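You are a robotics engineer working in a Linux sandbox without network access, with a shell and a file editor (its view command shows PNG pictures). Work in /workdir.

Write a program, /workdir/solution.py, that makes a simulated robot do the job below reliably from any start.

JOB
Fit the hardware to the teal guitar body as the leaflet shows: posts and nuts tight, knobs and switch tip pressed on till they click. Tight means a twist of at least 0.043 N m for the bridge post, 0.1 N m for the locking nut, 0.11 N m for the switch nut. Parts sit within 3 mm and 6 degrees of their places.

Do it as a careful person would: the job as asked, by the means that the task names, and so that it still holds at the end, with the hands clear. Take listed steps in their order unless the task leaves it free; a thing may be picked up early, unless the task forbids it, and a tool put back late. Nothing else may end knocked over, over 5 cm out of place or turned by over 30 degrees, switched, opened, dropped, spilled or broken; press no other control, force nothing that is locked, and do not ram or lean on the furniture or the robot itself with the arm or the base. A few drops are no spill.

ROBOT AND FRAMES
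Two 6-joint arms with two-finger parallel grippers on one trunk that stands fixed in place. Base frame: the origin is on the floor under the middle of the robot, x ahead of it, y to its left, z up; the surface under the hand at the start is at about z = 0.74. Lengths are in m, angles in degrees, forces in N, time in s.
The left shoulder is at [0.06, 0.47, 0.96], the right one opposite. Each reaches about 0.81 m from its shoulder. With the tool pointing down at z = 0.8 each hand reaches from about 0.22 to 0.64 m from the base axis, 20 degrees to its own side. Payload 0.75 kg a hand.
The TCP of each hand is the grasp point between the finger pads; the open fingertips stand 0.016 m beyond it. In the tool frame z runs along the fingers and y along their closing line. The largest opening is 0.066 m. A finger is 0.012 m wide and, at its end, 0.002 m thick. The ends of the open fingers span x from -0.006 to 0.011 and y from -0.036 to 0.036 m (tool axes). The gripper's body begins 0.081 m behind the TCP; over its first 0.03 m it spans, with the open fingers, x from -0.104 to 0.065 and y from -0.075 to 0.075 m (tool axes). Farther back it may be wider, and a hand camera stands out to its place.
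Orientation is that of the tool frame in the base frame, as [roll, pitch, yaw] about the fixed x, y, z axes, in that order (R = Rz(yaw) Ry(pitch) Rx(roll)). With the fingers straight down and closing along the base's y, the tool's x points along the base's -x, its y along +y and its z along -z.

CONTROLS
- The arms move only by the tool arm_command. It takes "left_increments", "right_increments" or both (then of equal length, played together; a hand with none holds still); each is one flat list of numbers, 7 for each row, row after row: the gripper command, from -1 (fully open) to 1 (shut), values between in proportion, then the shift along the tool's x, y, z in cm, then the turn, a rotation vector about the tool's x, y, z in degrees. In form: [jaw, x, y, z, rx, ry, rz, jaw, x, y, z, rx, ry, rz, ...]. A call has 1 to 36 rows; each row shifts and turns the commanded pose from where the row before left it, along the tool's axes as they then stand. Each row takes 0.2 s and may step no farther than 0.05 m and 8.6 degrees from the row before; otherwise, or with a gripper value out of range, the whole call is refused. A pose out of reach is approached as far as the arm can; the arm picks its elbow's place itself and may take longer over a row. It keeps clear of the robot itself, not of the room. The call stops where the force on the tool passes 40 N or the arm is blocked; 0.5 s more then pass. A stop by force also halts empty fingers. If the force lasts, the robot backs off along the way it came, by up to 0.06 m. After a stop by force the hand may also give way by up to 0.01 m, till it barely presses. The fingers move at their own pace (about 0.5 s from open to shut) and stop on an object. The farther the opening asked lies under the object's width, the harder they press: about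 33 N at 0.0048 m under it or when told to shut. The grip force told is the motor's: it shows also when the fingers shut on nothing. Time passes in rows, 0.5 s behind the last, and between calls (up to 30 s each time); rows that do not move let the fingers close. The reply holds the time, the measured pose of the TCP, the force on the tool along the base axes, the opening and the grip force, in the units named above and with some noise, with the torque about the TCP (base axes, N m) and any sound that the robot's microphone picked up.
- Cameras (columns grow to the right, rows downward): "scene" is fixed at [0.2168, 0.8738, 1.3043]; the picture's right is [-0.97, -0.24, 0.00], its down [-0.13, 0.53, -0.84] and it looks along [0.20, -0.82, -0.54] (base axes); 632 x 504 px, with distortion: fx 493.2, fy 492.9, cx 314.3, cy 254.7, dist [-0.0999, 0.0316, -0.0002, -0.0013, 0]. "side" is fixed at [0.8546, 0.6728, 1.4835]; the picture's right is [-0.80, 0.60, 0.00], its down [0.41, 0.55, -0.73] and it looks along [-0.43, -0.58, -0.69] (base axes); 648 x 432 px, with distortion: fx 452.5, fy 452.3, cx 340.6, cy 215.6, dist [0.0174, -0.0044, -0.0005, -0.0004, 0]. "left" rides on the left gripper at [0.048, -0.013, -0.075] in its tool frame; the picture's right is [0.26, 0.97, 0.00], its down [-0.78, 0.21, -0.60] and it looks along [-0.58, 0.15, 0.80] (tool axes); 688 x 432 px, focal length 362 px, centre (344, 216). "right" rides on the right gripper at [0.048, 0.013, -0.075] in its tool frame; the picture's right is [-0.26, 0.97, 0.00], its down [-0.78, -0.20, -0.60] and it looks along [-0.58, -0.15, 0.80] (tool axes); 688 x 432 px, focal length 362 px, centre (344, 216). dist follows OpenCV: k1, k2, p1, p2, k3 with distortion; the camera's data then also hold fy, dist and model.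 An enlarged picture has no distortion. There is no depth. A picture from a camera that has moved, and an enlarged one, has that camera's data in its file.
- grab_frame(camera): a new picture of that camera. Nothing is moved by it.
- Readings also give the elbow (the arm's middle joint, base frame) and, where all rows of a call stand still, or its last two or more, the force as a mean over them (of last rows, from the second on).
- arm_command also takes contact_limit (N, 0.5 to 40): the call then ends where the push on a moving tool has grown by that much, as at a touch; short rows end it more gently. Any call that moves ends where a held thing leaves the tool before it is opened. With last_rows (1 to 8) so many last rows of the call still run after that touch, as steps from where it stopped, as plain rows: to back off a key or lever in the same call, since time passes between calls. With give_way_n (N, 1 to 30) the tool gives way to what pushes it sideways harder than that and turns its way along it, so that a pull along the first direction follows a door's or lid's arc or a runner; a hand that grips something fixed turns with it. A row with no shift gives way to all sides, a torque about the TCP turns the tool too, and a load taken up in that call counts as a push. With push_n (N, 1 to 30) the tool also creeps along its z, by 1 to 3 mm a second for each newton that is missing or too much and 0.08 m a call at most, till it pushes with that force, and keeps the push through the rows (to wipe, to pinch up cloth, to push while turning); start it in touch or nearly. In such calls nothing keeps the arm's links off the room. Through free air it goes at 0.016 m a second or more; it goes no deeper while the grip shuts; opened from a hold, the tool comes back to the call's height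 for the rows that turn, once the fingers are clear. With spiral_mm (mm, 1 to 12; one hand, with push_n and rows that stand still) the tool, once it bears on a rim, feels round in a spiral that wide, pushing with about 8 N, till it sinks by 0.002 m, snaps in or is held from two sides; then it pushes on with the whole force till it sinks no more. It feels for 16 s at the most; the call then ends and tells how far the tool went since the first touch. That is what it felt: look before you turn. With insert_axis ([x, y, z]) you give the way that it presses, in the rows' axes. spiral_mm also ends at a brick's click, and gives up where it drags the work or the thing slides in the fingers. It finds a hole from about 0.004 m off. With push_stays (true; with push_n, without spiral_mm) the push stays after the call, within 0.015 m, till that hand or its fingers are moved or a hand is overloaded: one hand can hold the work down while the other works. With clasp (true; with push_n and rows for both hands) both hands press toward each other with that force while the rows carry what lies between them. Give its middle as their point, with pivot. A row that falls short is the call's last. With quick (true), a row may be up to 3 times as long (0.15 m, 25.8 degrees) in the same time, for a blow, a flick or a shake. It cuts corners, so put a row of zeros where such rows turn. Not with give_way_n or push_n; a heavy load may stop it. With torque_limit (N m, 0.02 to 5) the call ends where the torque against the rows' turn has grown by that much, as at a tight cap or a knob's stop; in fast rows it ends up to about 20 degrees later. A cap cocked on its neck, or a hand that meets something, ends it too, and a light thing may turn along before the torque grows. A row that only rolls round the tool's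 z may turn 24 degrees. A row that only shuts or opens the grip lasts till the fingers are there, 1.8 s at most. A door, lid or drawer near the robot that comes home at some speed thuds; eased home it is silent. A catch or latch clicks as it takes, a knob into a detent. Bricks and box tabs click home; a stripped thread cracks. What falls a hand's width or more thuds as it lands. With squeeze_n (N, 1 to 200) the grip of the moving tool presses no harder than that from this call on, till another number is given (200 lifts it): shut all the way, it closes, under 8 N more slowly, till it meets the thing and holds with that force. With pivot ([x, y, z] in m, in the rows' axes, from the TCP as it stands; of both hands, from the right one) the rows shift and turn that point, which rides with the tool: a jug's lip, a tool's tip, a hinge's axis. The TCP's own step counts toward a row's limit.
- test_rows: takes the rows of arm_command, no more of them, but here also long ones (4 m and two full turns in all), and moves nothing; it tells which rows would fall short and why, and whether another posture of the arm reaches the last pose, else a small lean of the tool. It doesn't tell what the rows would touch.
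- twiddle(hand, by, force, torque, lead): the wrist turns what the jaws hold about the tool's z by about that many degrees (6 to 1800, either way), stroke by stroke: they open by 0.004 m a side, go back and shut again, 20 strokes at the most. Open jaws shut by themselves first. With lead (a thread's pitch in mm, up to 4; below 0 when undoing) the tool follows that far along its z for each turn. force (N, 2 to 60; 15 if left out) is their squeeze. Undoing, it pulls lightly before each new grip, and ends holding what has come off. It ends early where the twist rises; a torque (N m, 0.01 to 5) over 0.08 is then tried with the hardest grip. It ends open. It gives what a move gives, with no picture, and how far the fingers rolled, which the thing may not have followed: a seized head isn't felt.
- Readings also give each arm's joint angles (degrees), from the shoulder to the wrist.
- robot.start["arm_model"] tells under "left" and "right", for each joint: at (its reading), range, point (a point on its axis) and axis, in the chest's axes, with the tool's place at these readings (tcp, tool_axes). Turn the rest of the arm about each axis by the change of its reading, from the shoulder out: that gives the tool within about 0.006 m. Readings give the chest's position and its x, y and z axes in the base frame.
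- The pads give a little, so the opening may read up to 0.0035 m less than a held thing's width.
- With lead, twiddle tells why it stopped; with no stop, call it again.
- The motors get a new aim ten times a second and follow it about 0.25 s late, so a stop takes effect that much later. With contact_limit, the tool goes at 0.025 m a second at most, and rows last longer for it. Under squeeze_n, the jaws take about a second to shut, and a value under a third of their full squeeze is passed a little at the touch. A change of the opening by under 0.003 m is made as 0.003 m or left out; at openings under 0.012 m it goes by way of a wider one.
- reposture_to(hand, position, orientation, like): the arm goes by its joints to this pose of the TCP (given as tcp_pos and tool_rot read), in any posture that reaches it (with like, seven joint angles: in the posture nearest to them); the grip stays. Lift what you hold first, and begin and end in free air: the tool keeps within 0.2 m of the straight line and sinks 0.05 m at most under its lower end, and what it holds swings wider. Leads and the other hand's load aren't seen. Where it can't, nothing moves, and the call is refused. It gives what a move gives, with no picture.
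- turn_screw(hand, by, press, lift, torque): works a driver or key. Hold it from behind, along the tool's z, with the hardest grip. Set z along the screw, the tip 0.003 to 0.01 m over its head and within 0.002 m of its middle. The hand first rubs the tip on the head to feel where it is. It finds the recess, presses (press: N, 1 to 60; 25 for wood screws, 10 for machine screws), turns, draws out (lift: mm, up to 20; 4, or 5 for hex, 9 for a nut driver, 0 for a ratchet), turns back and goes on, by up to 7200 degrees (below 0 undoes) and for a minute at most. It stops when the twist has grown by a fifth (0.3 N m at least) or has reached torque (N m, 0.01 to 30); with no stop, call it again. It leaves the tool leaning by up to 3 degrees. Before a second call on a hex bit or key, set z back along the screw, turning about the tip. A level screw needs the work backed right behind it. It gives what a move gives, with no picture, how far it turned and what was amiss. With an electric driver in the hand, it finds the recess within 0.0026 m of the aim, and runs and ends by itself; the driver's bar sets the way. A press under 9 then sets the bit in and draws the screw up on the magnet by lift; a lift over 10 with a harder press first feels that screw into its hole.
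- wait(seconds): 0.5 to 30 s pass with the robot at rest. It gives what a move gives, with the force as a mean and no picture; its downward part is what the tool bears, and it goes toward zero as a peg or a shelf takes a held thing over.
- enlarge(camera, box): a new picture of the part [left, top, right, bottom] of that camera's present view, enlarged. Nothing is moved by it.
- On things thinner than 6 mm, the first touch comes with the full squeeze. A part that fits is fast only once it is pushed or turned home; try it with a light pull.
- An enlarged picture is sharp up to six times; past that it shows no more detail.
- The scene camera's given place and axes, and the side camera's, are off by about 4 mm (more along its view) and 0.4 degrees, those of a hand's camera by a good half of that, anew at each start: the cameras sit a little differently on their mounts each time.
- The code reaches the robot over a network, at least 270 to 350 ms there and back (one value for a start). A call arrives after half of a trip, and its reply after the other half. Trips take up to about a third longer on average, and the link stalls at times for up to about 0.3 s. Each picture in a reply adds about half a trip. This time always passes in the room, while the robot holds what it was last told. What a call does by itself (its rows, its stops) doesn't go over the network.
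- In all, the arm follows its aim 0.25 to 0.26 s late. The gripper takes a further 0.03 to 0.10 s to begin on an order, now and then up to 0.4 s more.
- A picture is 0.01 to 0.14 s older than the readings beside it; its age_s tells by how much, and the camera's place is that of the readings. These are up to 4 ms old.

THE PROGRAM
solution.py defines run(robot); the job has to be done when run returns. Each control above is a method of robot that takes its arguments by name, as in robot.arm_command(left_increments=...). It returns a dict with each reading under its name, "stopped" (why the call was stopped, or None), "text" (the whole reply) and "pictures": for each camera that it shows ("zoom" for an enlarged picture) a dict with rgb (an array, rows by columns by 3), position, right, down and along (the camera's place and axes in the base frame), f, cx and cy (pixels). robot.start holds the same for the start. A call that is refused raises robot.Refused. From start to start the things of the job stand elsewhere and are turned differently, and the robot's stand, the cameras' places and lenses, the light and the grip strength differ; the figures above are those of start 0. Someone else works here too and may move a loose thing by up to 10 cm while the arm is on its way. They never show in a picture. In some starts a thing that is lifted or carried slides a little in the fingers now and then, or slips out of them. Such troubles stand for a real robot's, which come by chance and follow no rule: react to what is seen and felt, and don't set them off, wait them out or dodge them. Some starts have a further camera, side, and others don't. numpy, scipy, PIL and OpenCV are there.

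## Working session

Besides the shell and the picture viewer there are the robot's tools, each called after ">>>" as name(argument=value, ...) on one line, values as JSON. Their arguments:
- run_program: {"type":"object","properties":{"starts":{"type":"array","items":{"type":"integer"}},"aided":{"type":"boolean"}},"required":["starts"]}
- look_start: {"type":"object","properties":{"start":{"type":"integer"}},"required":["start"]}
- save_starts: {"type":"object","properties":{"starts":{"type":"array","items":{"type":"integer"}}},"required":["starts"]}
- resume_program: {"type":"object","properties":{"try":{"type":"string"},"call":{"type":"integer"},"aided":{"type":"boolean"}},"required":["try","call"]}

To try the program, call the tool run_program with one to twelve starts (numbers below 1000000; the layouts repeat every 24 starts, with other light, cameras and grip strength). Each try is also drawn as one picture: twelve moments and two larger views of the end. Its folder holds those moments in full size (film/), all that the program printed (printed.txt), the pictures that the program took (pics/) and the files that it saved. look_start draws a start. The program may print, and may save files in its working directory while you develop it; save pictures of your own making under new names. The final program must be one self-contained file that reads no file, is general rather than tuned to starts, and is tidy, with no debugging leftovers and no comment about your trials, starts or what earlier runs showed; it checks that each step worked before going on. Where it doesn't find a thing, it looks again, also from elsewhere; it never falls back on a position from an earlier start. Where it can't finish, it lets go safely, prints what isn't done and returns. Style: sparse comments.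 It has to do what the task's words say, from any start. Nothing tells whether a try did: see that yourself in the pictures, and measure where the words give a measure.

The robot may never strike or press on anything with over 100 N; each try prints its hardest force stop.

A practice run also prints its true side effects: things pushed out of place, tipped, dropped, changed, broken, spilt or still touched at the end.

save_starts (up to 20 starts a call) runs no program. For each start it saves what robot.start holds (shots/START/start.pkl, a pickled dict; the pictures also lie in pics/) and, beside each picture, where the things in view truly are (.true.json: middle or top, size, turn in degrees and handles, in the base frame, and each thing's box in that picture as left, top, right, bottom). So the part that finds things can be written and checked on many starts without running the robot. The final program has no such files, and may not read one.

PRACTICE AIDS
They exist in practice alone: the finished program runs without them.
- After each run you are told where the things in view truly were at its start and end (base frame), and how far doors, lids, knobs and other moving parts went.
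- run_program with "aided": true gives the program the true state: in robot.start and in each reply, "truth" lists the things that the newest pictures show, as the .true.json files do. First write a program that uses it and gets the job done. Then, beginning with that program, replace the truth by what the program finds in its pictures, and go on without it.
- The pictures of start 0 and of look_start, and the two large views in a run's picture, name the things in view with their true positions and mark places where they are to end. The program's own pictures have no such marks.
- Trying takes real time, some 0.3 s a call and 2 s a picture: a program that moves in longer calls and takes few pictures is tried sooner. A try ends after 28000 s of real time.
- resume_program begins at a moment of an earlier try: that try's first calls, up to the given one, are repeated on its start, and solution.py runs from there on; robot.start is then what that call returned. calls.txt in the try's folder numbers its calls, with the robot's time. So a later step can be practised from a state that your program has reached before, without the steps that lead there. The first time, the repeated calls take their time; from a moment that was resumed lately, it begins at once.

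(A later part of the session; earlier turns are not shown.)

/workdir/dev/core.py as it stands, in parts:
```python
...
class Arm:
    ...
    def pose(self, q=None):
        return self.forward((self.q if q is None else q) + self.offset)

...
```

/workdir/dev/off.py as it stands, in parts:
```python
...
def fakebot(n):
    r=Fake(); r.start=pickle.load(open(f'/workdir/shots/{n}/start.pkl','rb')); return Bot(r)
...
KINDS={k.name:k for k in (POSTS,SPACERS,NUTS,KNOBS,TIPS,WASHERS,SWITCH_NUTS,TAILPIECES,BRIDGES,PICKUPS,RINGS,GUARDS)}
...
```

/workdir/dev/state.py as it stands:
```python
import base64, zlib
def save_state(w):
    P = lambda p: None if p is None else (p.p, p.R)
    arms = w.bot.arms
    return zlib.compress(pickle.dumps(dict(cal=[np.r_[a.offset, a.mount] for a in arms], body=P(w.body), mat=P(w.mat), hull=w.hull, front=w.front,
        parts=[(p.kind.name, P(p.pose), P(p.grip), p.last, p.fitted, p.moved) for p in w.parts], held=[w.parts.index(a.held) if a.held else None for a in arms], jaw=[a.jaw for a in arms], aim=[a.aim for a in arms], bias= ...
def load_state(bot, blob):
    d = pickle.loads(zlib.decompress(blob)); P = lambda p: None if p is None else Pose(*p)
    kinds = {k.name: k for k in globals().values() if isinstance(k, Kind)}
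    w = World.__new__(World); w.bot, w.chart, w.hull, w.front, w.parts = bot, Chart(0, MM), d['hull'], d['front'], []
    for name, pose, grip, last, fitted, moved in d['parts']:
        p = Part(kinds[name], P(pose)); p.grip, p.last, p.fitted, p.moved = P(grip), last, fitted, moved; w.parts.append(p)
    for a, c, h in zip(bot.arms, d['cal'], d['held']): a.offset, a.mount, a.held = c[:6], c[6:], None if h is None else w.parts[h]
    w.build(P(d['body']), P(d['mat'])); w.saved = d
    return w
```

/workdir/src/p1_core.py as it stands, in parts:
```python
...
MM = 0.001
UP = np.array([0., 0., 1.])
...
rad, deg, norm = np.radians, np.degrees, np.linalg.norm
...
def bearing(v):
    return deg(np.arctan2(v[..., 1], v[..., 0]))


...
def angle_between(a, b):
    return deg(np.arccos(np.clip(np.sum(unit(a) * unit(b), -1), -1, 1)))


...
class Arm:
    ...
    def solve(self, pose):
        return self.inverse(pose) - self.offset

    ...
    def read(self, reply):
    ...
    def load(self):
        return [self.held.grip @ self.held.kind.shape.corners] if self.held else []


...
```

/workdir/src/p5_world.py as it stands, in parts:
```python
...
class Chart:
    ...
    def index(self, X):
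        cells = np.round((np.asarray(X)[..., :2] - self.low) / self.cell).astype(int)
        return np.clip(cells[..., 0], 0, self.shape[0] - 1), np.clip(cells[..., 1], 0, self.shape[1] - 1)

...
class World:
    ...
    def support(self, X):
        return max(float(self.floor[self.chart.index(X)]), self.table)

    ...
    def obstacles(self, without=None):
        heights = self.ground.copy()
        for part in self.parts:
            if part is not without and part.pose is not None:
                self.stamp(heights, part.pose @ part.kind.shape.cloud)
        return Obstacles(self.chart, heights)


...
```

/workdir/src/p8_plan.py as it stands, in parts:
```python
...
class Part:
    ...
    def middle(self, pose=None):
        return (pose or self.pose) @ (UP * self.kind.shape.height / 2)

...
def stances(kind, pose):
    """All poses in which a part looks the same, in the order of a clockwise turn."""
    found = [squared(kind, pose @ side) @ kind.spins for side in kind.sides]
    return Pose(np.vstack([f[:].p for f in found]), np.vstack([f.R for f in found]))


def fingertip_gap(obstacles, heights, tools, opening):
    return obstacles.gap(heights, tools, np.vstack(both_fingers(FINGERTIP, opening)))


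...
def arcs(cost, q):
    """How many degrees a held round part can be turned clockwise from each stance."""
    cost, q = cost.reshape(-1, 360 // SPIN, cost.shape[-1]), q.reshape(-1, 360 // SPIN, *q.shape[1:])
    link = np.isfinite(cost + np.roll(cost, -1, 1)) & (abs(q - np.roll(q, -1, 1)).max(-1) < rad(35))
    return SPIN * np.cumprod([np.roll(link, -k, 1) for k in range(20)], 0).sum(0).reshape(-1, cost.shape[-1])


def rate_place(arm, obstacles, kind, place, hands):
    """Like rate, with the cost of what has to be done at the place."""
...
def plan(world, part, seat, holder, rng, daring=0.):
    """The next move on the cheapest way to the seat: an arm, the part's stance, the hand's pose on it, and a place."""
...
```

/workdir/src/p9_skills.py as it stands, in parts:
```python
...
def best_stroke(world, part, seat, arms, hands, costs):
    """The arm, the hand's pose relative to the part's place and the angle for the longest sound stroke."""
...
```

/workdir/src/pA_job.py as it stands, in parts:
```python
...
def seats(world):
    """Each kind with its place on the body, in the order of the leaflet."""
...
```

```bash
cd /workdir; cat src/p7_find.py; cat dev/off.py; cat /tmp/m1.py; cat dev/x2.py; ls states runs | head -80
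```

```text
# ---------------------------------------------------------------- finding the parts

def unexplained(world, chart, on_body):
    """Cells of the bench, or of the body, where nothing is known to lie."""
    outline = world.body @ (BODY_OUTLINE * MM)
    free = chart.inside(outline, -4 * MM) if on_body else ~chart.inside(outline, 0.004)
    for part in world.parts:
        if part.pose is not None:
            free &= ~chart.inside(footprint(part.kind.shape, part.pose), 4 * MM)
    free[:chart.index((world.front - 0.015, 0))[0]] = False
    return free


def find_flat(world, kind, pictures, z):
    """The best match for a flat part that lies at height z."""
    shape = kind.shape
    chart = Chart(z + shape.curves[0][0][2] * MM, 2 * MM, (0.2, -0.8), (0.88, 0.6)).gather(pictures)
    chart.tensor *= unexplained(world, chart, z > world.table + 0.03)[..., None]
    found = [(None, 0.)]
    for pose in chart.seek(Drawn(shape.curves[0]), z, 8, kind.turns):
        views = best_views(pictures, pose.p, 5)
        for shift in (0, -4 * MM, 4 * MM):
            ways = level_freedom(0.004, 0.002, 3)
            found.append(fit(views, shape, pose + pose.R[:, 0] * shift, ways, (2, 1.4, 1, 0.7, 0.5), 1.5 * MM)[:2])
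        if max(match for _, match in found) > 0.5:
            break
    return max(found, key=lambda f: f[1])


def specks(world, pictures, on_body):
    """Places where something small may lie, the clearest first."""
    chart = Chart(world.body.p[2] + 6 * MM if on_body else world.mat.p[2] + 2 * MM, 1.5 * MM).gather(pictures)
    a, b, c = cv2.split(cv2.GaussianBlur(chart.tensor, (0, 0), 3.3))
    tall = cv2.dilate(cv2.morphologyEx(np.uint8(world.hull > world.table + 0.03), cv2.MORPH_OPEN, disc(5)), disc(3))
    free = unexplained(world, chart, on_body)
    if not on_body:
        free &= (cv2.resize(tall, chart.shape[::-1]) == 0) & ~chart.inside(world.body @ (BODY_OUTLINE * MM), 0.018)
    known = [pose @ (np.array(at) * MM) for pose, things in ((world.mat, MAT_SOLIDS), (world.body, FIXTURES)) for _, at in things]
    found = [chart.point(at) for at in peaks((a + c) / 2 - np.hypot((a - c) / 2, b), 6, 0.1) if free[at]]
    found = [X for X in found if min(norm((X - there)[:2]) for there in known) > 5 * MM]
    return [np.r_[X[:2], world.support(X) + 6 * MM] for X in found]


def lying(shape, tilt, yaw):
    """The pose of a turned shape with its middle over the origin and its lowest point on the origin's level."""
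    R = about(2, rad(yaw)) @ about(1, rad(tilt))
    middle = R @ UP * shape.height / 2
    return Pose((-middle[0], -middle[1], -(shape.corners @ R[2]).min()), R)


def any_way(shift, angle):
    return freedom(*[('shift', way, shift) for way in np.eye(3)], *[('turn', way, angle) for way in np.eye(3)])


def guesses(world, kind, pictures, X, reach):
    """The best poses near X for a small part, by the edges that it would explain, the best first."""
    shape, low = kind.shape, min(world.support(X + 0.022 * heading(a)) for a in range(0, 360, 30))
    high = max(world.support(X + 0.012 * heading(a)) for a in range(0, 360, 30))
    uneven = 0 < high - low < 0.015
    levels = np.linspace(low, high, 6) if uneven else np.unique([low, world.support(X), high])
    steps = np.arange(-reach, reach, 0.6 * MM)
    grid = np.stack(np.meshgrid(X[0] + steps, X[1] + steps, levels), -1).reshape(-1, 3)
    views = []
    for picture in pictures:
        small = picture.shrunk(0.6 * MM / picture.grain(X))
        shifts = np.round(small.project(grid) - small.project(X)).astype(int)
        r = min(abs(shifts).max(), 48)
        views.append((small, r, tuple(np.clip(shifts + r, 0, 2 * r).T[::-1])))
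    found = []
    for tilt in sorted({*kind.rests, *(range(0, 181, 15) if uneven else ())}):
        for yaw in np.linspace(0, 360, 1 + int(22 * np.sin(rad(tilt))), endpoint=False):
            pose, total = lying(shape, tilt, yaw), 0
            for small, r, cells in views:
                _, uv, n = outline_in(small, shape, pose + X, 1.5 * MM)
                total = total + scores(small, uv, n, r)[cells] - 0.25 * len(uv)
            found.append((total.max(), pose + grid[total.argmax()]))
    return sorted(found, key=lambda f: -f[0])


def identify(world, kinds, pictures, X, reach=0.015):
    """For each kind its best pose near X, with the length of the edges that this explains and their match."""
    found = []
    for kind in kinds:
        for _, pose in guesses(world, kind, pictures, X, reach)[:3]:
            middle = pose @ (UP * kind.shape.height / 2)
            pose, match, _ = fit(pictures, kind.shape, pose, any_way(2 * MM, 10), (0.9, 0.6, 0.4, 0.3), MM, middle)
            length = np.mean([p.sees(outline_in(p, kind.shape, pose, MM)[0]).sum() for p in pictures])
            found.append(((match - 0.4) * length, match, kind, pose))
    return sorted(found, key=lambda f: -f[0])


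def missing(world, kind=None):
    held = [arm.held for arm in world.bot.arms]
    return [p for p in world.parts if p.pose is None and p not in held and kind in (None, p.kind)]


def examine(world, spots):
    """Takes a close look at these places and assigns the small parts that show there."""
    kinds = list(dict.fromkeys(part.kind for part in missing(world) if part.kind.round))
    found = [f for X, pictures in zip(spots, close_ups(world, spots, 0.027)) if pictures for f in identify(world, kinds, pictures, X)]
    for length, _, kind, pose in sorted(found, key=lambda f: -f[0]):
        middle = pose @ (UP * kind.shape.height / 2)
        if length > 4 and missing(world, kind) and not taken(world, middle, 0.):
            part = min(missing(world, kind), key=lambda part: 1 if part.last is None else norm(part.last - middle))
            part.pose = pose
            world.clear_away(kind.shape, pose)
    world.build(world.body, world.mat)


def taken(world, X, margin):
    return any(norm(part.middle() - X) < part.kind.shape.radius + margin for part in world.parts if part.pose is not None and part.kind.round)


def hunt(world, pictures, near=None):
    """Seeks all missing parts in wide pictures."""
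    for part in missing(world):
        for z in () if part.kind.round else np.array([14 * MM] * (part.kind is GUARDS) + [0, BODY_DEPTH]) + world.table:
            pose, match = find_flat(world, part.kind, pictures, z)
            if match > 0.4:
                part.pose = pose
                world.clear_away(part.kind.shape, pose)
                break
    world.build(world.body, world.mat)
    small = lambda: sum(part.kind.round for part in missing(world))
    spots = specks(world, pictures, False) + specks(world, pictures, True) if small() else []
    if near is None:
        spots.sort(key=lambda X: not -0.13 < (world.mat.inv @ X)[1] < 0.2 or X[2] > world.table + 0.03)
    else:
        spots = [X for X in spots if norm(X - near) < 0.2]
        spots.sort(key=lambda X: norm(X - near) > 0.12)
    for _ in range(5):
        spots, batch = [X for X in spots if not taken(world, X, 8 * MM)], []
        for X in spots:
            if len(batch) < small() + 2 and all(norm(X - other) > 0.02 for other in batch):
                batch.append(X)
        if not batch or not small():
            break
        examine(world, batch)
        spots = [X for X in spots if min(norm(X - other) for other in batch) > 0.008]


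def search(world, part):
    """Finds a lost part: where it was last seen, round there, then all over the bench."""
    bot = world.bot
    if part.last is not None:
        X = np.r_[part.last[:2], world.support(part.last) + 6 * MM]
        if part.kind.round:
            examine(world, [X])
        if part.pose is None:
            arm, around = bot.nearer(X), [X + 0.08 * heading(a) for a in range(0, 360, 60)] + [X]
            hunt(world, [arm.look() for _ in visit(arm, around, 0.02, 4, (0.22, 0.3), world.obstacles(), stops=8)], X)
    if part.pose is None:
        for arm in bot.arms:
            travel(arm, PARK, world.obstacles())
        hunt(world, sweep(bot.left) + sweep(bot.right))
    require(part.pose is not None, 'the %s is nowhere to be seen' % part.kind.name)


def take_bearings(world, prior):
    """Calibrates both arms finely on close-ups of the fixtures."""
    marks = [(0, shape, at) for shape, at in FIXTURES] + [(1, shape, at) for shape, at in MAT_MARKS]
    poses, pictures, sightings = (world.body, world.mat), [], []
    targets = [poses[thing] @ (np.array(at) * MM + UP * 5 * MM) for thing, _, at in marks]
    halves = [0.045 if shape is CAVITY else 0.024 for _, shape, _ in marks]
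    for arm in world.bot.arms:
        for chosen in visit(arm, targets, halves, 3, (0.12, 0.19), world.obstacles(), 3, 10):
            for k in chosen:
                (thing, shape, at), picture = marks[k], arm.look(targets[k], halves[k])
                seen = sighting(picture, shape, at, poses[thing])
                if seen:
                    picture.rgb, picture.levels = None, {}
                    pictures.append(picture)
                    sightings.append((thing, *seen))
    require(len(sightings) > 20, 'the fixtures of the body do not show')
    poses, miss = calibrate_finely(world.bot.arms, pictures, sightings, poses, prior)
    require(miss < MM, 'the cameras do not agree')
    world.build(*poses)


def survey(bot):
    for arm in bot.arms:
        arm.relax()
        arm.move([PARK])
    pictures = sweep(bot.left) + sweep(bot.right)
    prior, top = calibrate_roughly(bot.arms, pictures), BENCH + BODY_DEPTH
    things = [(shape, Chart(z, cell).gather(pictures).seek(shape, z, 1)[0]) for shape, z, cell in ((BODY, top, 4 * MM), (MAT, BENCH + MAT_DEPTH, 3 * MM))]
    world = World(bot, *calibrate_on(bot.arms, pictures, things, top, prior, (5, 4, 3, 2, 1.5, 1, 0.7, 0.5)), pictures)
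    take_bearings(world, prior)
    counts = {GUARDS: 1, RINGS: 2, PICKUPS: 2, TAILPIECES: 1, BRIDGES: 1, POSTS: 2, SPACERS: 2, NUTS: 2, KNOBS: 4, TIPS: 1}
    world.parts = [Part(kind) for kind, count in counts.items() for _ in range(count)]
    world.parts += [Part(kind, world.mat @ Pose(np.array(at) * MM)) for kind, (_, at) in zip((WASHERS, SWITCH_NUTS), MAT_MARKS[2:])]
    hunt(world, [picture.arm.place_picture(picture) for picture in pictures])
    return world
import sys,pickle,glob,cv2,time,numpy as np
np.set_printoptions(precision=2,suppress=True,linewidth=200)
for f in sorted(glob.glob('/workdir/src/p*.py')): exec(compile(open(f).read(),f,'exec'))
class Fake: pass
def fakebot(n):
    r=Fake(); r.start=pickle.load(open(f'/workdir/shots/{n}/start.pkl','rb')); return Bot(r)
def shots(run,only=None):
    out=[]
    for i,s in enumerate(pickle.load(open(run+'/shots.pkl','rb'))):
        if only and not any(o in s['name'] for o in only): continue
        f=glob.glob('%s/s%03d_*'%(run,i))[0]
        p=Picture(cv2.imread(f)[:,:,::-1].copy(),s['f'],s['c'],Pose(s['p'],s['R'])); p.i=i
        p.__dict__.update({k:v for k,v in s.items() if k not in('p','R','tool')})
        if 'tool' in s:
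            p.tool=Pose(*s['tool']); p.fingers=s.get('fingers') or [(p.pose.inv@p.tool)@c for c in finger_hulls(p.opening)]
        out.append(p)
    return out
def draw(pic,shape=None,pose=None,im=None,col=(0,255,0),step=.6e-3,text=None):
    if im is None: im=np.ascontiguousarray(pic.rgb[:,:,::-1]).astype(np.uint8)
    if shape is not None:
        for u in outline_in(pic,shape,pose,step)[1]:
            if abs(u).max()<3000: cv2.circle(im,(int(u[0]*16),int(u[1]*16)),14,col,-1,cv2.LINE_AA,4)
    if text: cv2.putText(im,text,(125,20),0,.6,(0,255,255),2)
    return im
def grid(ims,cols,s=1,crop=0,out='/workdir/pics/t.png'):
    ims=[i[:,crop:i.shape[1]-crop] for i in ims]
    if s!=1: ims=[cv2.resize(i,None,fx=s,fy=s,interpolation=cv2.INTER_AREA) for i in ims]
    h=max(i.shape[0] for i in ims); w=max(i.shape[1] for i in ims)
    ims=[np.pad(i,((0,h-i.shape[0]),(0,w-i.shape[1]),(0,0))) for i in ims]
    while len(ims)%cols: ims.append(ims[0]*0)
    cv2.imwrite(out,np.vstack([np.hstack(ims[i:i+cols]) for i in range(0,len(ims),cols)]))
def rect(pic,O,a,b,ea,eb,k=16,step=2):
    xs=np.arange(-ea,ea,1/k); ys=np.arange(eb[1],eb[0],-1/k)
    P=O+xs[None,:,None]*a/1000+ys[:,None,None]*b/1000
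    im=cv2.remap(pic.rgb[:,:,::-1],pic.project(P).astype(np.float32),None,cv2.INTER_LINEAR); g=im.copy()
    for x in range(-int(ea//step)*step,int(ea)+1,step):
        u=int((x+ea)*k); cv2.line(g,(u,0),(u,len(ys)),(0,255,0) if x%(5*step) else (0,0,255)); cv2.putText(im,str(x),(u-5,10),0,.33,(255,255,0))
    for y in range(-int(-eb[0]//step)*step,int(eb[1])+1,step):
        v=int((eb[1]-y)*k); cv2.line(g,(0,v),(len(xs),v),(0,255,0) if y%(5*step) else (0,0,255)); cv2.putText(im,str(y),(0,v+3),0,.33,(255,255,0))
    im=cv2.addWeighted(im,.8,g,.2,0); cv2.putText(im,getattr(pic,'name',''),(30,len(ys)-5),0,.5,(0,255,255)); return im
def tri(pics,uvs):
    A=np.zeros((3,3));b=np.zeros(3)
    for p,uv in zip(pics,uvs):
        d=unit(p.ray(uv)); M=np.eye(3)-np.outer(d,d); A+=M;b+=M@p.pose.p
    return np.linalg.solve(A,b)
def side(pic,O,ea=12,eb=(-6,20),**k):
    d=unit((O-pic.pose.p)*[1,1,0]); return rect(pic,np.array(O),np.cross(d,UP),UP,ea,eb,**k)
def survey_of(run,n=None,only=['wide']):
    n=int(run.split('start')[-1]) if n is None else n
    b=fakebot(n%24); P=shots(run,only)
    for p in P: p.arm=b.left if p.side=='left' else b.right; p.arm.place_picture(p)
    return b,P
def calibrated(run):
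    b,P=survey_of(run)
    for a,c in zip(b.arms,pickle.load(open(run+'/cal.pkl','rb'))[0]): a.offset,a.mount=c[:6],c[6:]
    for p in P: p.arm.place_picture(p)
    return b,P
def mosaic(P,z,cell=.001,slant=45,**k):
    ch=Chart(z,cell,**k); A=np.array([np.where(ch.shown(p,slant)[...,None]>0,ch.warp(p,p.rgb),np.nan) for p in P],np.float16)
    import warnings; warnings.simplefilter('ignore')
    out=np.zeros(A.shape[1:],np.uint8)
    for i in range(0,len(out),50): out[i:i+50]=np.nan_to_num(np.nanmedian(A[:,i:i+50].astype(np.float32),0))
    return ch,out
def topview(ch,im,step=.05):
    im=np.ascontiguousarray(im[::-1,::-1,::-1]); H,W=im.shape[:2]
    for x in np.arange(.0,1,step):
        r=int(H-1-(x-ch.low[0])/ch.cell); cv2.line(im,(0,r),(12,r),(0,255,0)); cv2.putText(im,'%.2f'%x,(14,r+4),0,.4,(0,255,0))
    for y in np.arange(-.8,.8,step):
        c=int(W-1-(y-ch.low[1])/ch.cell); cv2.line(im,(c,0),(c,12),(0,255,0)); cv2.putText(im,'%.2f'%y,(c-14,24),0,.35,(0,255,0))
    return im
import json
def truth(n):
    T={}
    for f in glob.glob('/workdir/shots/%d/pics/*.true.json'%(n%24)):
        for t in json.load(open(f))['things']: T[t['name'],tuple(t['centre'])]=t
    return list(T.values())
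def known(n):
    run='runs/013_start%d'%n; b,P=calibrated(run); c=pickle.load(open(run+'/cal.pkl','rb')); return b,P,Pose(*c[1]),Pose(*c[2])
def surveyed(run,only=None):
    n=int(run.split('start')[-1]); b=fakebot(n%24); c=pickle.load(open(run+'/cal.pkl','rb'))
    for a,v in zip(b.arms,c[0]): a.offset,a.mount=v[:6],v[6:]
    P=shots(run,only)
    for p in P: p.arm=b.left if p.side=='left' else b.right; p.arm.place_picture(p)
    return b,P,Pose(*c[1]),Pose(*c[2]),c
def finely(run,use=None):
    b,P,G,M,c=surveyed(run); S=[];Q=[]
    for p in P:
        if p.name.startswith('mark') and int(p.name[4:])<17:
            k=int(p.name[4:]); t=int(k>=13); s=sighting(p,*(FIXTURES+MAT_MARKS)[k],(G,M)[t])
            if s: S.append((t,*s)); Q.append(p)
    (G,M),miss=calibrate_finely(b.arms,Q,S,(G,M),c[3]); print('miss',miss/MM,len(S))
    for p in P: p.arm.place_picture(p)
    return b,P,G,M,c,S,Q
def plan_view(P,pose,z,x=(-200,200),y=(-280,200),k=2,n=5):
    xs=np.arange(*x,1/k); ys=np.arange(y[1],y[0],-1/k); X=pose@(np.dstack([*np.meshgrid(xs,ys),np.full((len(ys),len(xs)),z)])*MM)
    A=[];W=[]
    for p in P:
        uv=p.project(X).astype(np.float32); ok=cv2.remap(p.free(),uv,None,cv2.INTER_NEAREST)>0
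        if ok.any(): A.append(cv2.remap(p.rgb[:,:,::-1],uv,None,cv2.INTER_LINEAR)); W.append((ok*unit(p.pose.p-X)[...,2]).astype(np.float32))
    A=np.array(A); o=np.argsort(-np.array(W),0)[:n]
    im=np.median(np.take_along_axis(A,o[...,None],0),0); im=np.uint8(np.clip(255*(im/255)**.6,0,255)).copy()
    for v in range(x[0],x[1],20): u=int((v-x[0])*k); cv2.line(im,(u,0),(u,8),(0,255,0)); cv2.putText(im,str(v),(u-12,20),0,.33,(0,255,0))
    for v in range(y[0],y[1],20): u=int((y[1]-v)*k); cv2.line(im,(0,u),(8,u),(0,255,0)); cv2.putText(im,str(v),(10,u+4),0,.33,(0,255,0))
    return im
KINDS={k.name:k for k in (POSTS,SPACERS,NUTS,KNOBS,TIPS,WASHERS,SWITCH_NUTS,TAILPIECES,BRIDGES,PICKUPS,RINGS,GUARDS)}
exec(open('/workdir/dev/state.py').read())
exec(open('/workdir/dev/off.py').read())
import os; os.makedirs('/workdir/states',exist_ok=True)
for run in sys.argv[1:]:
    b,P,G,M,c,S,Q=finely(run); W=[p for p in P if p.name=='wide']; w=World(b,G,M,W)
    counts = {GUARDS: 1, RINGS: 2, PICKUPS: 2, TAILPIECES: 1, BRIDGES: 1, POSTS: 2, SPACERS: 2, NUTS: 2, KNOBS: 4, TIPS: 1}
    w.parts = [Part(kind) for kind, count in counts.items() for _ in range(count)]
    w.parts += [Part(kind, w.mat @ Pose(np.array(at) * MM)) for kind, (_, at) in zip((WASHERS, SWITCH_NUTS), MAT_MARKS[2:])]
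    def close_ups(world,targets,half):
        print('batch',len(targets))
        ks=[np.argmin([norm(X-Y) for Y in c[4]]) for X in targets]
        return [[p for p in P if p.name=='speck%02d'%k] if norm(X-c[4][k])<.015 else [] for k,X in zip(ks,targets)]
    t=time.time(); hunt(w,W); print(time.time()-t)
    for p in w.parts: print(p.kind.name, None if p.pose is None else (p.middle()/MM, round(angle_between(p.pose.axis,UP))))
    open('/workdir/states/%s.bin'%run.split('start')[1],'wb').write(save_state(w))
def view(bot, cam, X, half, name):
    d = bot.robot.start['pictures'][cam]; P = camera_pose(d); c = P.inv @ X
    u, v, h = d['cx'] + d['f'] * c[0] / c[2], d['cy'] + d['f'] * c[1] / c[2], half * d['f'] / c[2]
    H, W = d['rgb'].shape[:2]; w = h * W / H
    u = np.clip(u, w, W - w); v = np.clip(v, h, H - h)
    z = bot.call('enlarge', camera=cam, box=[float(x) for x in (u - w, v - h, u + w, v + h)])['pictures']['zoom']
    p = Picture(z['rgb'], z['f'], (z['cx'] - .5, z['cy'] - .5), camera_pose(z)); p.arm = bot.left; p.q = bot.left.q; p.opening = bot.left.opening; p.tool = bot.left.tool()
    return keep(name, p)
runs:
003_start18
004_start18
005_start20
006_start18
007_start18
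007_start2
007_start4
008_start18
009_start18
010_start18
011_start18
012_start18
013_start0
013_start1
013_start13
013_start15
013_start17
013_start18
013_start21
013_start23
013_start4
013_start5
013_start8
013_start9
014_start18
014_start4
015_start4
016_start4
017_start4
018_start4
019_start4
020_start4
021_start18
021_start4
022_start10
022_start11
022_start12
022_start14
022_start16
022_start19
022_start2
022_start20
022_start22
022_start3
022_start6
022_start7

states:
16.bin
7.bin
```

```bash
cd /workdir; cat src/p4_calibrate.py | head -170
```

```text
# ---------------------------------------------------------------- calibration

def fingertip_in_camera(arm, pictures):
    """Where the middle of the fingertips lies in the camera's frame, from their outline in many pictures."""
    stack = np.array([cv2.GaussianBlur(p.rgb, (0, 0), 0.7).max(2) for p in pictures])
    high = np.percentile(stack, 80, axis=0).astype(np.float32)
    outline = Picture(np.dstack([np.clip(high, 0, 255)] * 3), pictures[0].f, pictures[0].c, arm.lens)
    level = cv2.threshold(high.astype(np.uint8), 0, 255, cv2.THRESH_OTSU)[0]
    dark = Picture(np.dstack([(high > level) * 100.] * 3), outline.f, outline.c, arm.lens)
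    tip, root = blade(0), blade(30)
    edges = [both_fingers(pair, pictures[0].opening) for pair in ([tip[3], root[3]], [tip[0], root[0]], [tip[0], tip[2]])]
    shape = Drawn(*(np.vstack([edge, edge[1] + 1e-6]) / MM for pair in edges for edge in pair))
    ways = freedom(*[('shift', way, 0.004) for way in np.eye(3)], *[('turn', way, 0.3) for way in np.eye(3)])
    pose = fit([dark], shape, Pose(), ways, (4, 3, 2, 1.5, 1, 0.6), pivot=PAD)[0]
    pose, match, _ = fit([outline], shape, pose, ways, (0.5, 0.3, 0.2), pivot=PAD)
    return arm.lens.inv @ (pose @ PAD), match


def keypoints(picture):
    mask = cv2.erode(picture.free(), np.ones((15, 15), np.uint8))
    sift = cv2.SIFT_create(1000, contrastThreshold=0.015, enable_precise_upscale=True)
    keys, looks = sift.detectAndCompute(cv2.cvtColor(picture.rgb, cv2.COLOR_RGB2GRAY), mask)
    if len(keys) < 20:
        return None
    uv = np.array([k.pt for k in keys])
    return picture.on_level(uv, 0.77), uv, np.sqrt(looks / looks.sum(1, keepdims=True))


def feature_sightings(pictures):
    """Pairs of pictures with the pixels that show the same feature."""
    found = {i: f for i, f in enumerate(map(keypoints, pictures)) if f}
    for i, j in itertools.combinations(found, 2):
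        (at, uv, looks), (at2, uv2, looks2) = found[i], found[j]
        alike = looks @ looks2.T * (cdist(at, at2) < 0.1)
        best, gaps = alike.argmax(1), np.sqrt(np.maximum(1 - np.partition(alike, -2, 1)[:, -2:], 0))
        a = np.flatnonzero((gaps[:, 1] < 0.75 * gaps[:, 0]) & (gaps[:, 1] < 0.33) & (alike.argmax(0)[best] == np.arange(len(best))))
        if len(a) >= 12:
            f, c = pictures[i].f, pictures[i].c
            sound = cv2.findEssentialMat((uv[a] - c) / f, (uv2[best[a]] - c) / f, np.eye(3), cv2.RANSAC, 0.999, 0.8 / f)[1]
            if sound is not None and sound.sum() >= 10:
                yield from (((i, j), (uv[k], uv2[best[k]])) for k in a[sound.ravel() > 0][:40])


LEEWAY = np.r_[rad([0.5, 0.7, 0.7, 2.5, 2.5, 2.5]), [3 * MM] * 3, rad([0.3] * 3)]


def settings(arms):
    return np.concatenate([np.r_[arm.offset, arm.mount] / LEEWAY for arm in arms])


def eyes(arms, pictures, x):
    """Gives the arms the settings x; returns the cameras' poses for these pictures."""
    poses = Pose(np.zeros((len(pictures), 3)), np.zeros((len(pictures), 3, 3)))
    for arm, values in zip(arms, x.reshape(-1, 12) * LEEWAY):
        arm.offset, arm.mount = values[:6], values[6:]
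        own = np.array([p.arm is arm for p in pictures])
        found = arm.tool(np.array([p.q for p in pictures])[own]) @ arm.eye()
        poses.p[own], poses.R[own] = found.p, found.R
    return poses


def calibrate_roughly(arms, pictures):
    """Fits joint offsets and camera mounts so that the rays to each feature meet; returns how well they are known."""
    tips = [fingertip_in_camera(arm, [p for p in pictures if p.arm is arm]) for arm in arms]
    source, uv = (np.array(a).swapaxes(0, 1) for a in zip(*feature_sightings(pictures)))
    rays = unit(np.dstack([(uv - pictures[0].c) / pictures[0].f, np.ones(source.shape)]))

    def misses(x):
        poses = eyes(arms, pictures, x)
        (a, b), (d, e) = poses.p[source], apply(poses.R[source], rays)
        gap = np.sum(np.cross(unit(b - a), d) * e, 1) / norm(np.cross(unit(b - a), d), axis=1)
        fingers = [(arm.eye().inv @ PAD - tip) / (0.15 * MM) * (match > 0.5) for arm, (tip, match) in zip(arms, tips)]
        return gap * pictures[0].f, np.r_[x, np.ravel(fingers)]

    def residual(x):
        gap, prior = misses(x)
        return np.r_[gap * trust / 3, prior]

    x = settings(arms)
    for leeway in (30, 15, 8, 4, 2, 1.5, 1, 1):
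        trust = 1 / (1 + (misses(x)[0] / leeway) ** 2) ** 0.75
        r = residual(x)
        J = np.array([residual(x + 1e-3 * way) - r for way in np.eye(len(x))]).T / 1e-3
        x = x - np.linalg.lstsq(J, r, rcond=None)[0]
    eyes(arms, pictures, x)
    for picture in pictures:
        picture.arm.place_picture(picture)
    return x, J.T @ J


def calibrate_on(arms, pictures, things, height, prior, slacks):
    """Refines the calibration together with the level poses of known things, by their edges; returns those poses.

    The things keep their heights relative to the first, which stands at about height."""
    x0, knowledge = prior
    x, poses, n = settings(arms), [pose for shape, pose in things], len(x0)
    for slack in slacks:
        moved = [eyes(arms, pictures, x + 1e-4 * way) for way in np.eye(n)]
        here = eyes(arms, pictures, x)
        sway = np.stack([np.c_[m.p - here.p, rotvec(m.R @ flip(here.R))] for m in moved], -1) / 1e-4
        blocks = []
        for picture, J in zip(pictures, sway):
            picture.arm.place_picture(picture)
            for k, ((shape, _), pose) in enumerate(zip(things, poses)):
                fine = slack * picture.grain(picture.pose.p + picture.pose.axis * 0.25) ** 0.5 / MM ** 0.5
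                found = probe(picture, shape, pose, fine * MM, 1.5 * MM, 0.4)
                if found:
                    X, slope, d, match, _ = found
                    A = np.zeros((len(d), n + 1 + 3 * len(things)))
                    A[:, :n], A[:, n] = -np.c_[slope, np.cross(X - picture.pose.p, slope)] @ J, slope[:, 2] * 0.01
                    A[:, n + 1 + 3 * k:n + 4 + 3 * k] = np.c_[slope[:, :2] * 0.01, np.cross(X - pose.p, slope)[:, 2] * 0.05]
                    blocks.append((A / (fine * MM), d / (fine * MM), match / (4 + len(d) / 10)))
        A, d, match = map(np.concatenate, zip(*blocks))
        H, dx = np.eye(A.shape[1]), np.zeros(A.shape[1])
        H[:n, :n], H[n, n] = knowledge, 400
        for _ in range(5):
            w = match / (1 + ((d - A @ dx) / 0.6) ** 2)
            dx = np.linalg.solve(A.T * w @ A + H, A.T @ (w * d) - H[:, :n + 1] @ np.r_[x - x0, (poses[0].p[2] - height) / 0.01])
        x = x + dx[:n]
        poses = [pose.turned(about(2, 0.05 * yaw), pose.p) + 0.01 * np.array([u, v, dx[n]])
                 for pose, (u, v, yaw) in zip(poses, dx[n + 1:].reshape(-1, 3))]
    eyes(arms, pictures, x)
    for picture in pictures:
        picture.arm.place_picture(picture)
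    return poses


def sighting(picture, shape, at, pose):
    """The ray to a fixture that stands at a known place of a thing, with the point of the thing that it meets."""
    place = pose @ Pose(np.array(at) * MM)
    found, match, shown = fit([picture], shape, slide(picture, shape, place, 0.012)[1], level_freedom(0.005, 0.002))
    if match > 0.5 and shown > 0.6:
        middle = outline_in(picture, shape, found, MM)[0].mean(0)
        return unit(picture.pose.inv @ middle), found.inv @ middle + np.array(at) * MM


def calibrate_finely(arms, pictures, sightings, poses, prior):
    """Refines the calibration and the level poses of things from sightings of (thing, ray, point); returns poses and miss."""
    x0, knowledge = prior
    things, rays, points = map(np.array, zip(*sightings))
    root = np.linalg.cholesky(0.04 * knowledge + np.eye(24)).T

    def placed(x):
        return [pose.turned(about(2, 0.03 * y[3]), pose.p) + y[:3] * (0.01, 0.01, 0.001) for pose, y in zip(poses, x[24:].reshape(-1, 4))]

    def misses(x):
        X = np.array([pose @ points for pose in placed(x)])[things, np.arange(len(things))]
        return np.cross(eyes(arms, pictures, x[:24]).inv @ X, rays) / (0.3 * MM)

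    def residual(x):
        return np.r_[(misses(x) * trust).ravel(), root @ (x[:24] - x0), x[24:]]

    x = np.r_[settings(arms), np.zeros(4 * len(poses))]
    for leeway in (20, 8, 4, 2, 2):
        trust = 1 / (1 + (norm(misses(x), axis=1, keepdims=True) / leeway) ** 2) ** 0.75
        r = residual(x)
        J = np.array([residual(x + 1e-3 * way) - r for way in np.eye(len(x))]).T / 1e-3
        x = x - np.linalg.lstsq(J, r, rcond=None)[0]
    return placed(x), np.median(norm(misses(x), axis=1)) * 0.3 * MM
```

```bash
cd /workdir; cat > /tmp/p1.py <<'E'
exec(open('/workdir/dev/off.py').read())
n=int(sys.argv[1]); b=fakebot(n); w=load_state(b,open('/workdir/states/%d.bin'%n,'rb').read())
rng=np.random.default_rng(0)
for k in KINDS.values(): print(k.name,len(k.costs),end='; ')
print()
for kind,seat in seats(w):
    ok=False
    for part in [p for p in w.parts if p.kind is kind and not p.fitted]:
        for hop in range(5):
            t=time.time(); m=plan(w,part,seat,None,rng); dt=time.time()-t
            if not m: print(kind.name,'at',part.middle()/MM,'NO PLAN %.1fs'%dt); break
            arm,stance,hand,place,c=m
            tool=stance@hand; part.grip=hand.inv
            cost,q=rate_place(arm,w.obstacles(part),kind,place,hand[None]); i=cost[:,0].argmin(); st=stances(kind,place.pose)[i]
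            print('%-14s'%kind.name,arm.side,'from',np.round(part.middle()/MM),'tilt %.0f lean %.0f'%(angle_between(part.pose.axis,UP),angle_between(tool.axis,-UP)),'->','SEAT' if place is seat else np.round(place.pose.p/MM),'lean %.0f'%angle_between((st@hand).axis,-UP),'arc',arcs(cost,q)[i,0] if place.finish=='screw' else '', 'cost %.2f %.1fs'%(c,dt))
            part.pose=st
            if place is seat: ok=True; break
        if ok: break
    part.pose=seat.pose; part.fitted=True
    if seat.finish=='screw':
        t=time.time(); arm,tool,arc=best_stroke(w,part,seat,b.arms,kind.hands,kind.costs); print('    stroke',arm.side,arc,'lean %.0f'%angle_between(tool.axis,-UP),'%.1fs'%(time.time()-t))
E
OMP_NUM_THREADS=1 python /tmp/p1.py 7 > /tmp/o7 2>&1 & OMP_NUM_THREADS=1 python /tmp/p1.py 16 > /tmp/o16 2>&1; wait; cat /tmp/o7 /tmp/o16
```

```text
bridge post 648; spacer 718; locking nut 720; knob 728; switch tip 738; switch washer 576; switch nut 664; tailpiece 390; bridge 390; pickup 234; pickup ring 390; finger guard 560; 
bridge post    left from [382. 379. 758.] tilt 89 lean 29 -> [408. 343. 751.] lean 8 arc  cost 3.67 1.8s
bridge post    left from [408. 352. 758.] tilt 52 lean 37 -> SEAT lean 15 arc 45 cost 1.62 0.2s
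    stroke left 120 lean 15 0.1s
bridge post    left from [571. 378. 758.] tilt 89 lean 6 -> [518. 402. 751.] lean 30 arc  cost 3.28 1.6s
bridge post    left from [512. 396. 758.] tilt 52 lean 44 -> SEAT lean 8 arc 180 cost 1.05 0.3s
    stroke left 300 lean 0 0.1s
spacer         left from [652. 320. 744.] tilt 0 lean 15 -> SEAT lean 15 arc  cost 0.52 0.3s
spacer         left from [360. 335. 754.] tilt 0 lean 0 -> SEAT lean 0 arc  cost 0.12 0.5s
tailpiece      right from [ 483. -416.  747.] tilt 0 lean 0 -> [324.   0. 740.] lean 0 arc  cost 1.47 0.5s
tailpiece      left from [324.   0. 748.] tilt 0 lean 0 -> SEAT lean 0 arc  cost 0.19 0.1s
locking nut at [745.9  247.55 746.51] NO PLAN 0.0s
locking nut    left from [570. 442. 757.] tilt 0 lean 0 -> SEAT lean 0 arc 225 cost 0.58 0.3s
    stroke left 300 lean 0 0.1s
locking nut at [745.9  247.55 746.51] NO PLAN 0.0s
    stroke left 285 lean 7 0.1s
bridge         right from [ 388. -414.  743.] tilt 0 lean 0 -> [324.   0. 740.] lean 0 arc  cost 1.69 0.3s
bridge         left from [324.   0. 745.] tilt 0 lean 8 -> SEAT lean 7 arc  cost 0.36 0.1s
pickup         right from [ 341. -336.  752.] tilt 0 lean 30 -> SEAT lean 30 arc  cost 1.86 0.0s
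pickup         right from [ 353. -240.  751.] tilt 0 lean 7 -> SEAT lean 7 arc  cost 0.35 0.0s
pickup ring    right from [ 545. -365.  742.] tilt 0 lean 22 -> SEAT lean 22 arc  cost 2.39 0.3s
pickup ring    right from [ 521. -261.  742.] tilt 0 lean 8 -> SEAT lean 7 arc  cost 0.51 0.0s
finger guard   right from [ 639. -367.  755.] tilt 0 lean 7 -> SEAT lean 7 arc  cost 1.88 0.1s
switch washer at [482.83 311.28 758.88] NO PLAN 1.0s
switch nut     left from [541. 311. 761.] tilt 0 lean 0 -> [332.   0. 740.] lean 0 arc  cost 2.97 1.5s
switch nut     right from [332.   0. 743.] tilt 180 lean 8 -> SEAT lean 8 arc 45 cost 1.55 0.5s
    stroke right 120 lean 8 0.2s
knob           left from [456. 355. 758.] tilt 0 lean 0 -> SEAT lean 0 arc  cost 0.03 0.5s
knob           left from [688. 394. 748.] tilt 0 lean 23 -> SEAT lean 23 arc  cost 0.86 0.4s
knob           left from [309. 322. 747.] tilt 1 lean 1 -> SEAT lean 0 arc  cost 0.13 0.5s
knob           left from [636. 364. 754.] tilt 38 lean 7 -> [512. 392. 750.] lean 45 arc  cost 1.87 1.1s
knob           left from [512. 392. 757.] tilt 0 lean 0 -> SEAT lean 0 arc  cost 0.03 0.5s
switch tip     left from [460. 449. 755.] tilt 87 lean 42 -> [328.   0. 740.] lean 45 arc  cost 2.79 1.5s
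switch tip     right from [328.   0. 748.] tilt 0 lean 15 -> SEAT lean 15 arc  cost 0.31 0.4s
bridge post 648; spacer 718; locking nut 720; knob 728; switch tip 738; switch washer 576; switch nut 664; tailpiece 390; bridge 390; pickup 234; pickup ring 390; finger guard 560; 
bridge post    left from [616. 436. 757.] tilt 90 lean 22 -> [522. 402. 751.] lean 16 arc  cost 3.61 1.7s
bridge post    left from [516. 396. 758.] tilt 52 lean 37 -> SEAT lean 15 arc 45 cost 1.63 0.2s
    stroke left 120 lean 15 0.1s
bridge post    left from [675. 348. 747.] tilt 90 lean 23 -> [522. 402. 751.] lean 16 arc  cost 3.08 1.5s
bridge post    left from [516. 396. 758.] tilt 52 lean 44 -> SEAT lean 8 arc 165 cost 1.07 0.3s
    stroke left 300 lean 0 0.1s
spacer         left from [383. 325. 754.] tilt 0 lean 7 -> SEAT lean 8 arc  cost 0.31 0.4s
spacer         left from [345. 393. 755.] tilt 2 lean 2 -> SEAT lean 0 arc  cost 0.16 0.5s
tailpiece      right from [ 345. -440.  746.] tilt 0 lean 0 -> [324.   0. 740.] lean 0 arc  cost 1.65 0.5s
tailpiece      left from [324.   0. 747.] tilt 0 lean 0 -> SEAT lean 0 arc  cost 0.19 0.1s
locking nut    left from [327. 429. 746.] tilt 1 lean 1 -> SEAT lean 0 arc 225 cost 0.77 0.2s
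    stroke left 300 lean 0 0.1s
locking nut    left from [326. 303. 746.] tilt 2 lean 7 -> SEAT lean 7 arc 225 cost 0.56 0.3s
    stroke left 300 lean 0 0.2s
bridge at [ 689.93 -334.26  743.99] NO PLAN 0.0s
pickup         right from [ 398. -242.  753.] tilt 0 lean 30 -> SEAT lean 30 arc  cost 1.99 0.1s
pickup         right from [ 519. -400.  752.] tilt 0 lean 15 -> SEAT lean 15 arc  cost 0.36 0.1s
pickup ring    right from [ 329. -276.  744.] tilt 0 lean 30 -> SEAT lean 30 arc  cost 2.95 0.4s
pickup ring    right from [ 488. -283.  744.] tilt 0 lean 7 -> SEAT lean 7 arc  cost 0.49 0.0s
finger guard   right from [ 607. -304.  755.] tilt 0 lean 8 -> SEAT lean 7 arc  cost 0.68 0.1s
switch washer at [485.78 312.81 758.37] NO PLAN 0.9s
switch nut     left from [544. 312. 760.] tilt 0 lean 0 -> [332.   0. 740.] lean 0 arc  cost 3.09 1.4s
switch nut     right from [332.   0. 743.] tilt 180 lean 8 -> SEAT lean 8 arc 30 cost 1.68 0.5s
    stroke right 135 lean 15 0.1s
knob           left from [433. 393. 757.] tilt 0 lean 0 -> SEAT lean 0 arc  cost 0.03 0.4s
knob           left from [589. 307. 756.] tilt 0 lean 0 -> SEAT lean 0 arc  cost 0.06 0.4s
knob           left from [599. 358. 756.] tilt 0 lean 0 -> SEAT lean 0 arc  cost 0.04 0.4s
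knob           left from [304. 391. 747.] tilt 1 lean 8 -> SEAT lean 7 arc  cost 0.11 0.4s
switch tip at [673.77 297.85 743.19] NO PLAN 0.0s
```

```bash
cd /workdir; cat > /tmp/p2.py <<'E'
exec(open('/workdir/dev/off.py').read())
for n,kind,X in ((7,NUTS,(.746,.247,.746)),(16,TIPS,(.674,.298,.743))):
    b=fakebot(n); w=load_state(b,open('/workdir/states/%d.bin'%n,'rb').read())
    part=min(w.parts,key=lambda p:norm(p.middle()-X)); arm=b.left; ob=w.obstacles(part)
    print(part.pose.p/MM,part.pose.axis,'support',w.support(part.middle()),'ground',ob.close[ob.chart.index(part.middle())], 'bearing',bearing(part.middle()-arm.shoulder),bearing(part.pose.axis))
    tools = stances(kind, part.pose)[:, None] @ kind.hands
    q, lean, slant = arm.solve(tools), angle_between(tools.axis, -UP), deg(np.arcsin(np.clip(abs(tools.R[..., 2, 1]), 0, 1)))
    room=arm.room(q)
    able = (room > 3) & (q[..., 2] > rad(32)) & (lean < 54) & (slant < 32) & (abs(q[..., 3]) < rad(100))
    print(able.sum())
    i=tuple(np.argwhere(able).T)
    if able.any():
        t=fingertip_gap(ob,ob.close,tools[i],kind.width); k=np.argsort(-t)[:8]; print(t[k]/MM,lean[i][k],slant[i][k]); print(deg(q[i][k]))
    ok=(lean<60)&(slant<32); k=np.argsort(-(np.minimum(room,deg(q[...,2])-29))[ok])[:5]; print(deg(q[ok][k]),lean[ok][k],slant[ok][k])
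E
OMP_NUM_THREADS=1 python /tmp/p2.py; python - <<'E'
import pickle,numpy as np
s=pickle.load(open('/workdir/shots/0/start.pkl','rb')); print(s['arm_model']['left']['range'])
E
```

```text
[745.99 247.54 740.51] [-0.01  0.    1.  ] support 0.7401027212690097 ground 0.7401027 bearing -17.978514751296494 170.91141469712346
0
[[  16.04   65.77   51.21   17.19   18.34  159.21]
 [  16.03   65.96   51.45   17.62   17.94  158.75]
 [  16.06   66.01   50.28   16.52   19.    159.93]
 [  20.14   66.11   50.51  -25.03   19.88 -147.15]
 [  16.05   66.18   50.56   16.94   18.57  159.47]] [45.78 45.78 45.78 45.81 45.78] [0.21 0.21 0.21 0.   0.21]
[674.88 289.77 743.1 ] [-0.14  0.99  0.01] support 0.7398185911724936 ground 0.7398186 bearing -15.67666314534536 97.79938679687466
354
[ 0.07  0.07 -0.06 -0.09 -0.09 -0.18 -0.18 -0.24] [16.45 16.45 26.28 20.63 20.63 20.63 20.63 16.45] [15. 15. 15. 15. 15. 15. 15. 15.]
[[ 14.6   61.95  46.98   2.44  54.75 112.  ]
 [ 15.19  62.62  45.46   2.24  55.59 -67.31]
 [  9.05  58.83  56.07  24.68  46.66  91.61]
 [ 11.45  59.36  53.27  13.07  49.12 102.13]
 [ 12.06  59.67  52.32  12.72  49.65 -76.98]
 [ 12.59  60.24  51.18  12.41  50.12 -76.2 ]
 [ 11.99  59.9   52.18  12.76  49.56 102.91]
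 [ 14.94  62.34  46.1    2.32  55.23 -67.59]]
[[ 16.23  53.11  69.85 -10.71  27.54 122.44]
 [ 16.5   53.26  69.48 -10.89  27.81 122.81]
 [ 16.21  53.4   69.53 -10.68  27.57 122.39]
 [ 16.78  53.41  69.08 -11.07  28.1  123.19]
 [ 16.88  53.47  68.93 -11.14  28.2  -56.68]] [30.68 30.68 30.68 30.68 30.68] [30. 30. 30. 30. 30.]
[[-175.0, 175.0], [-104.0, 70.0], [0.0, 0.0], [2.0, 178.0], [-175.0, 175.0], [-105.0, 126.0], [-175.0, 175.0]]
```

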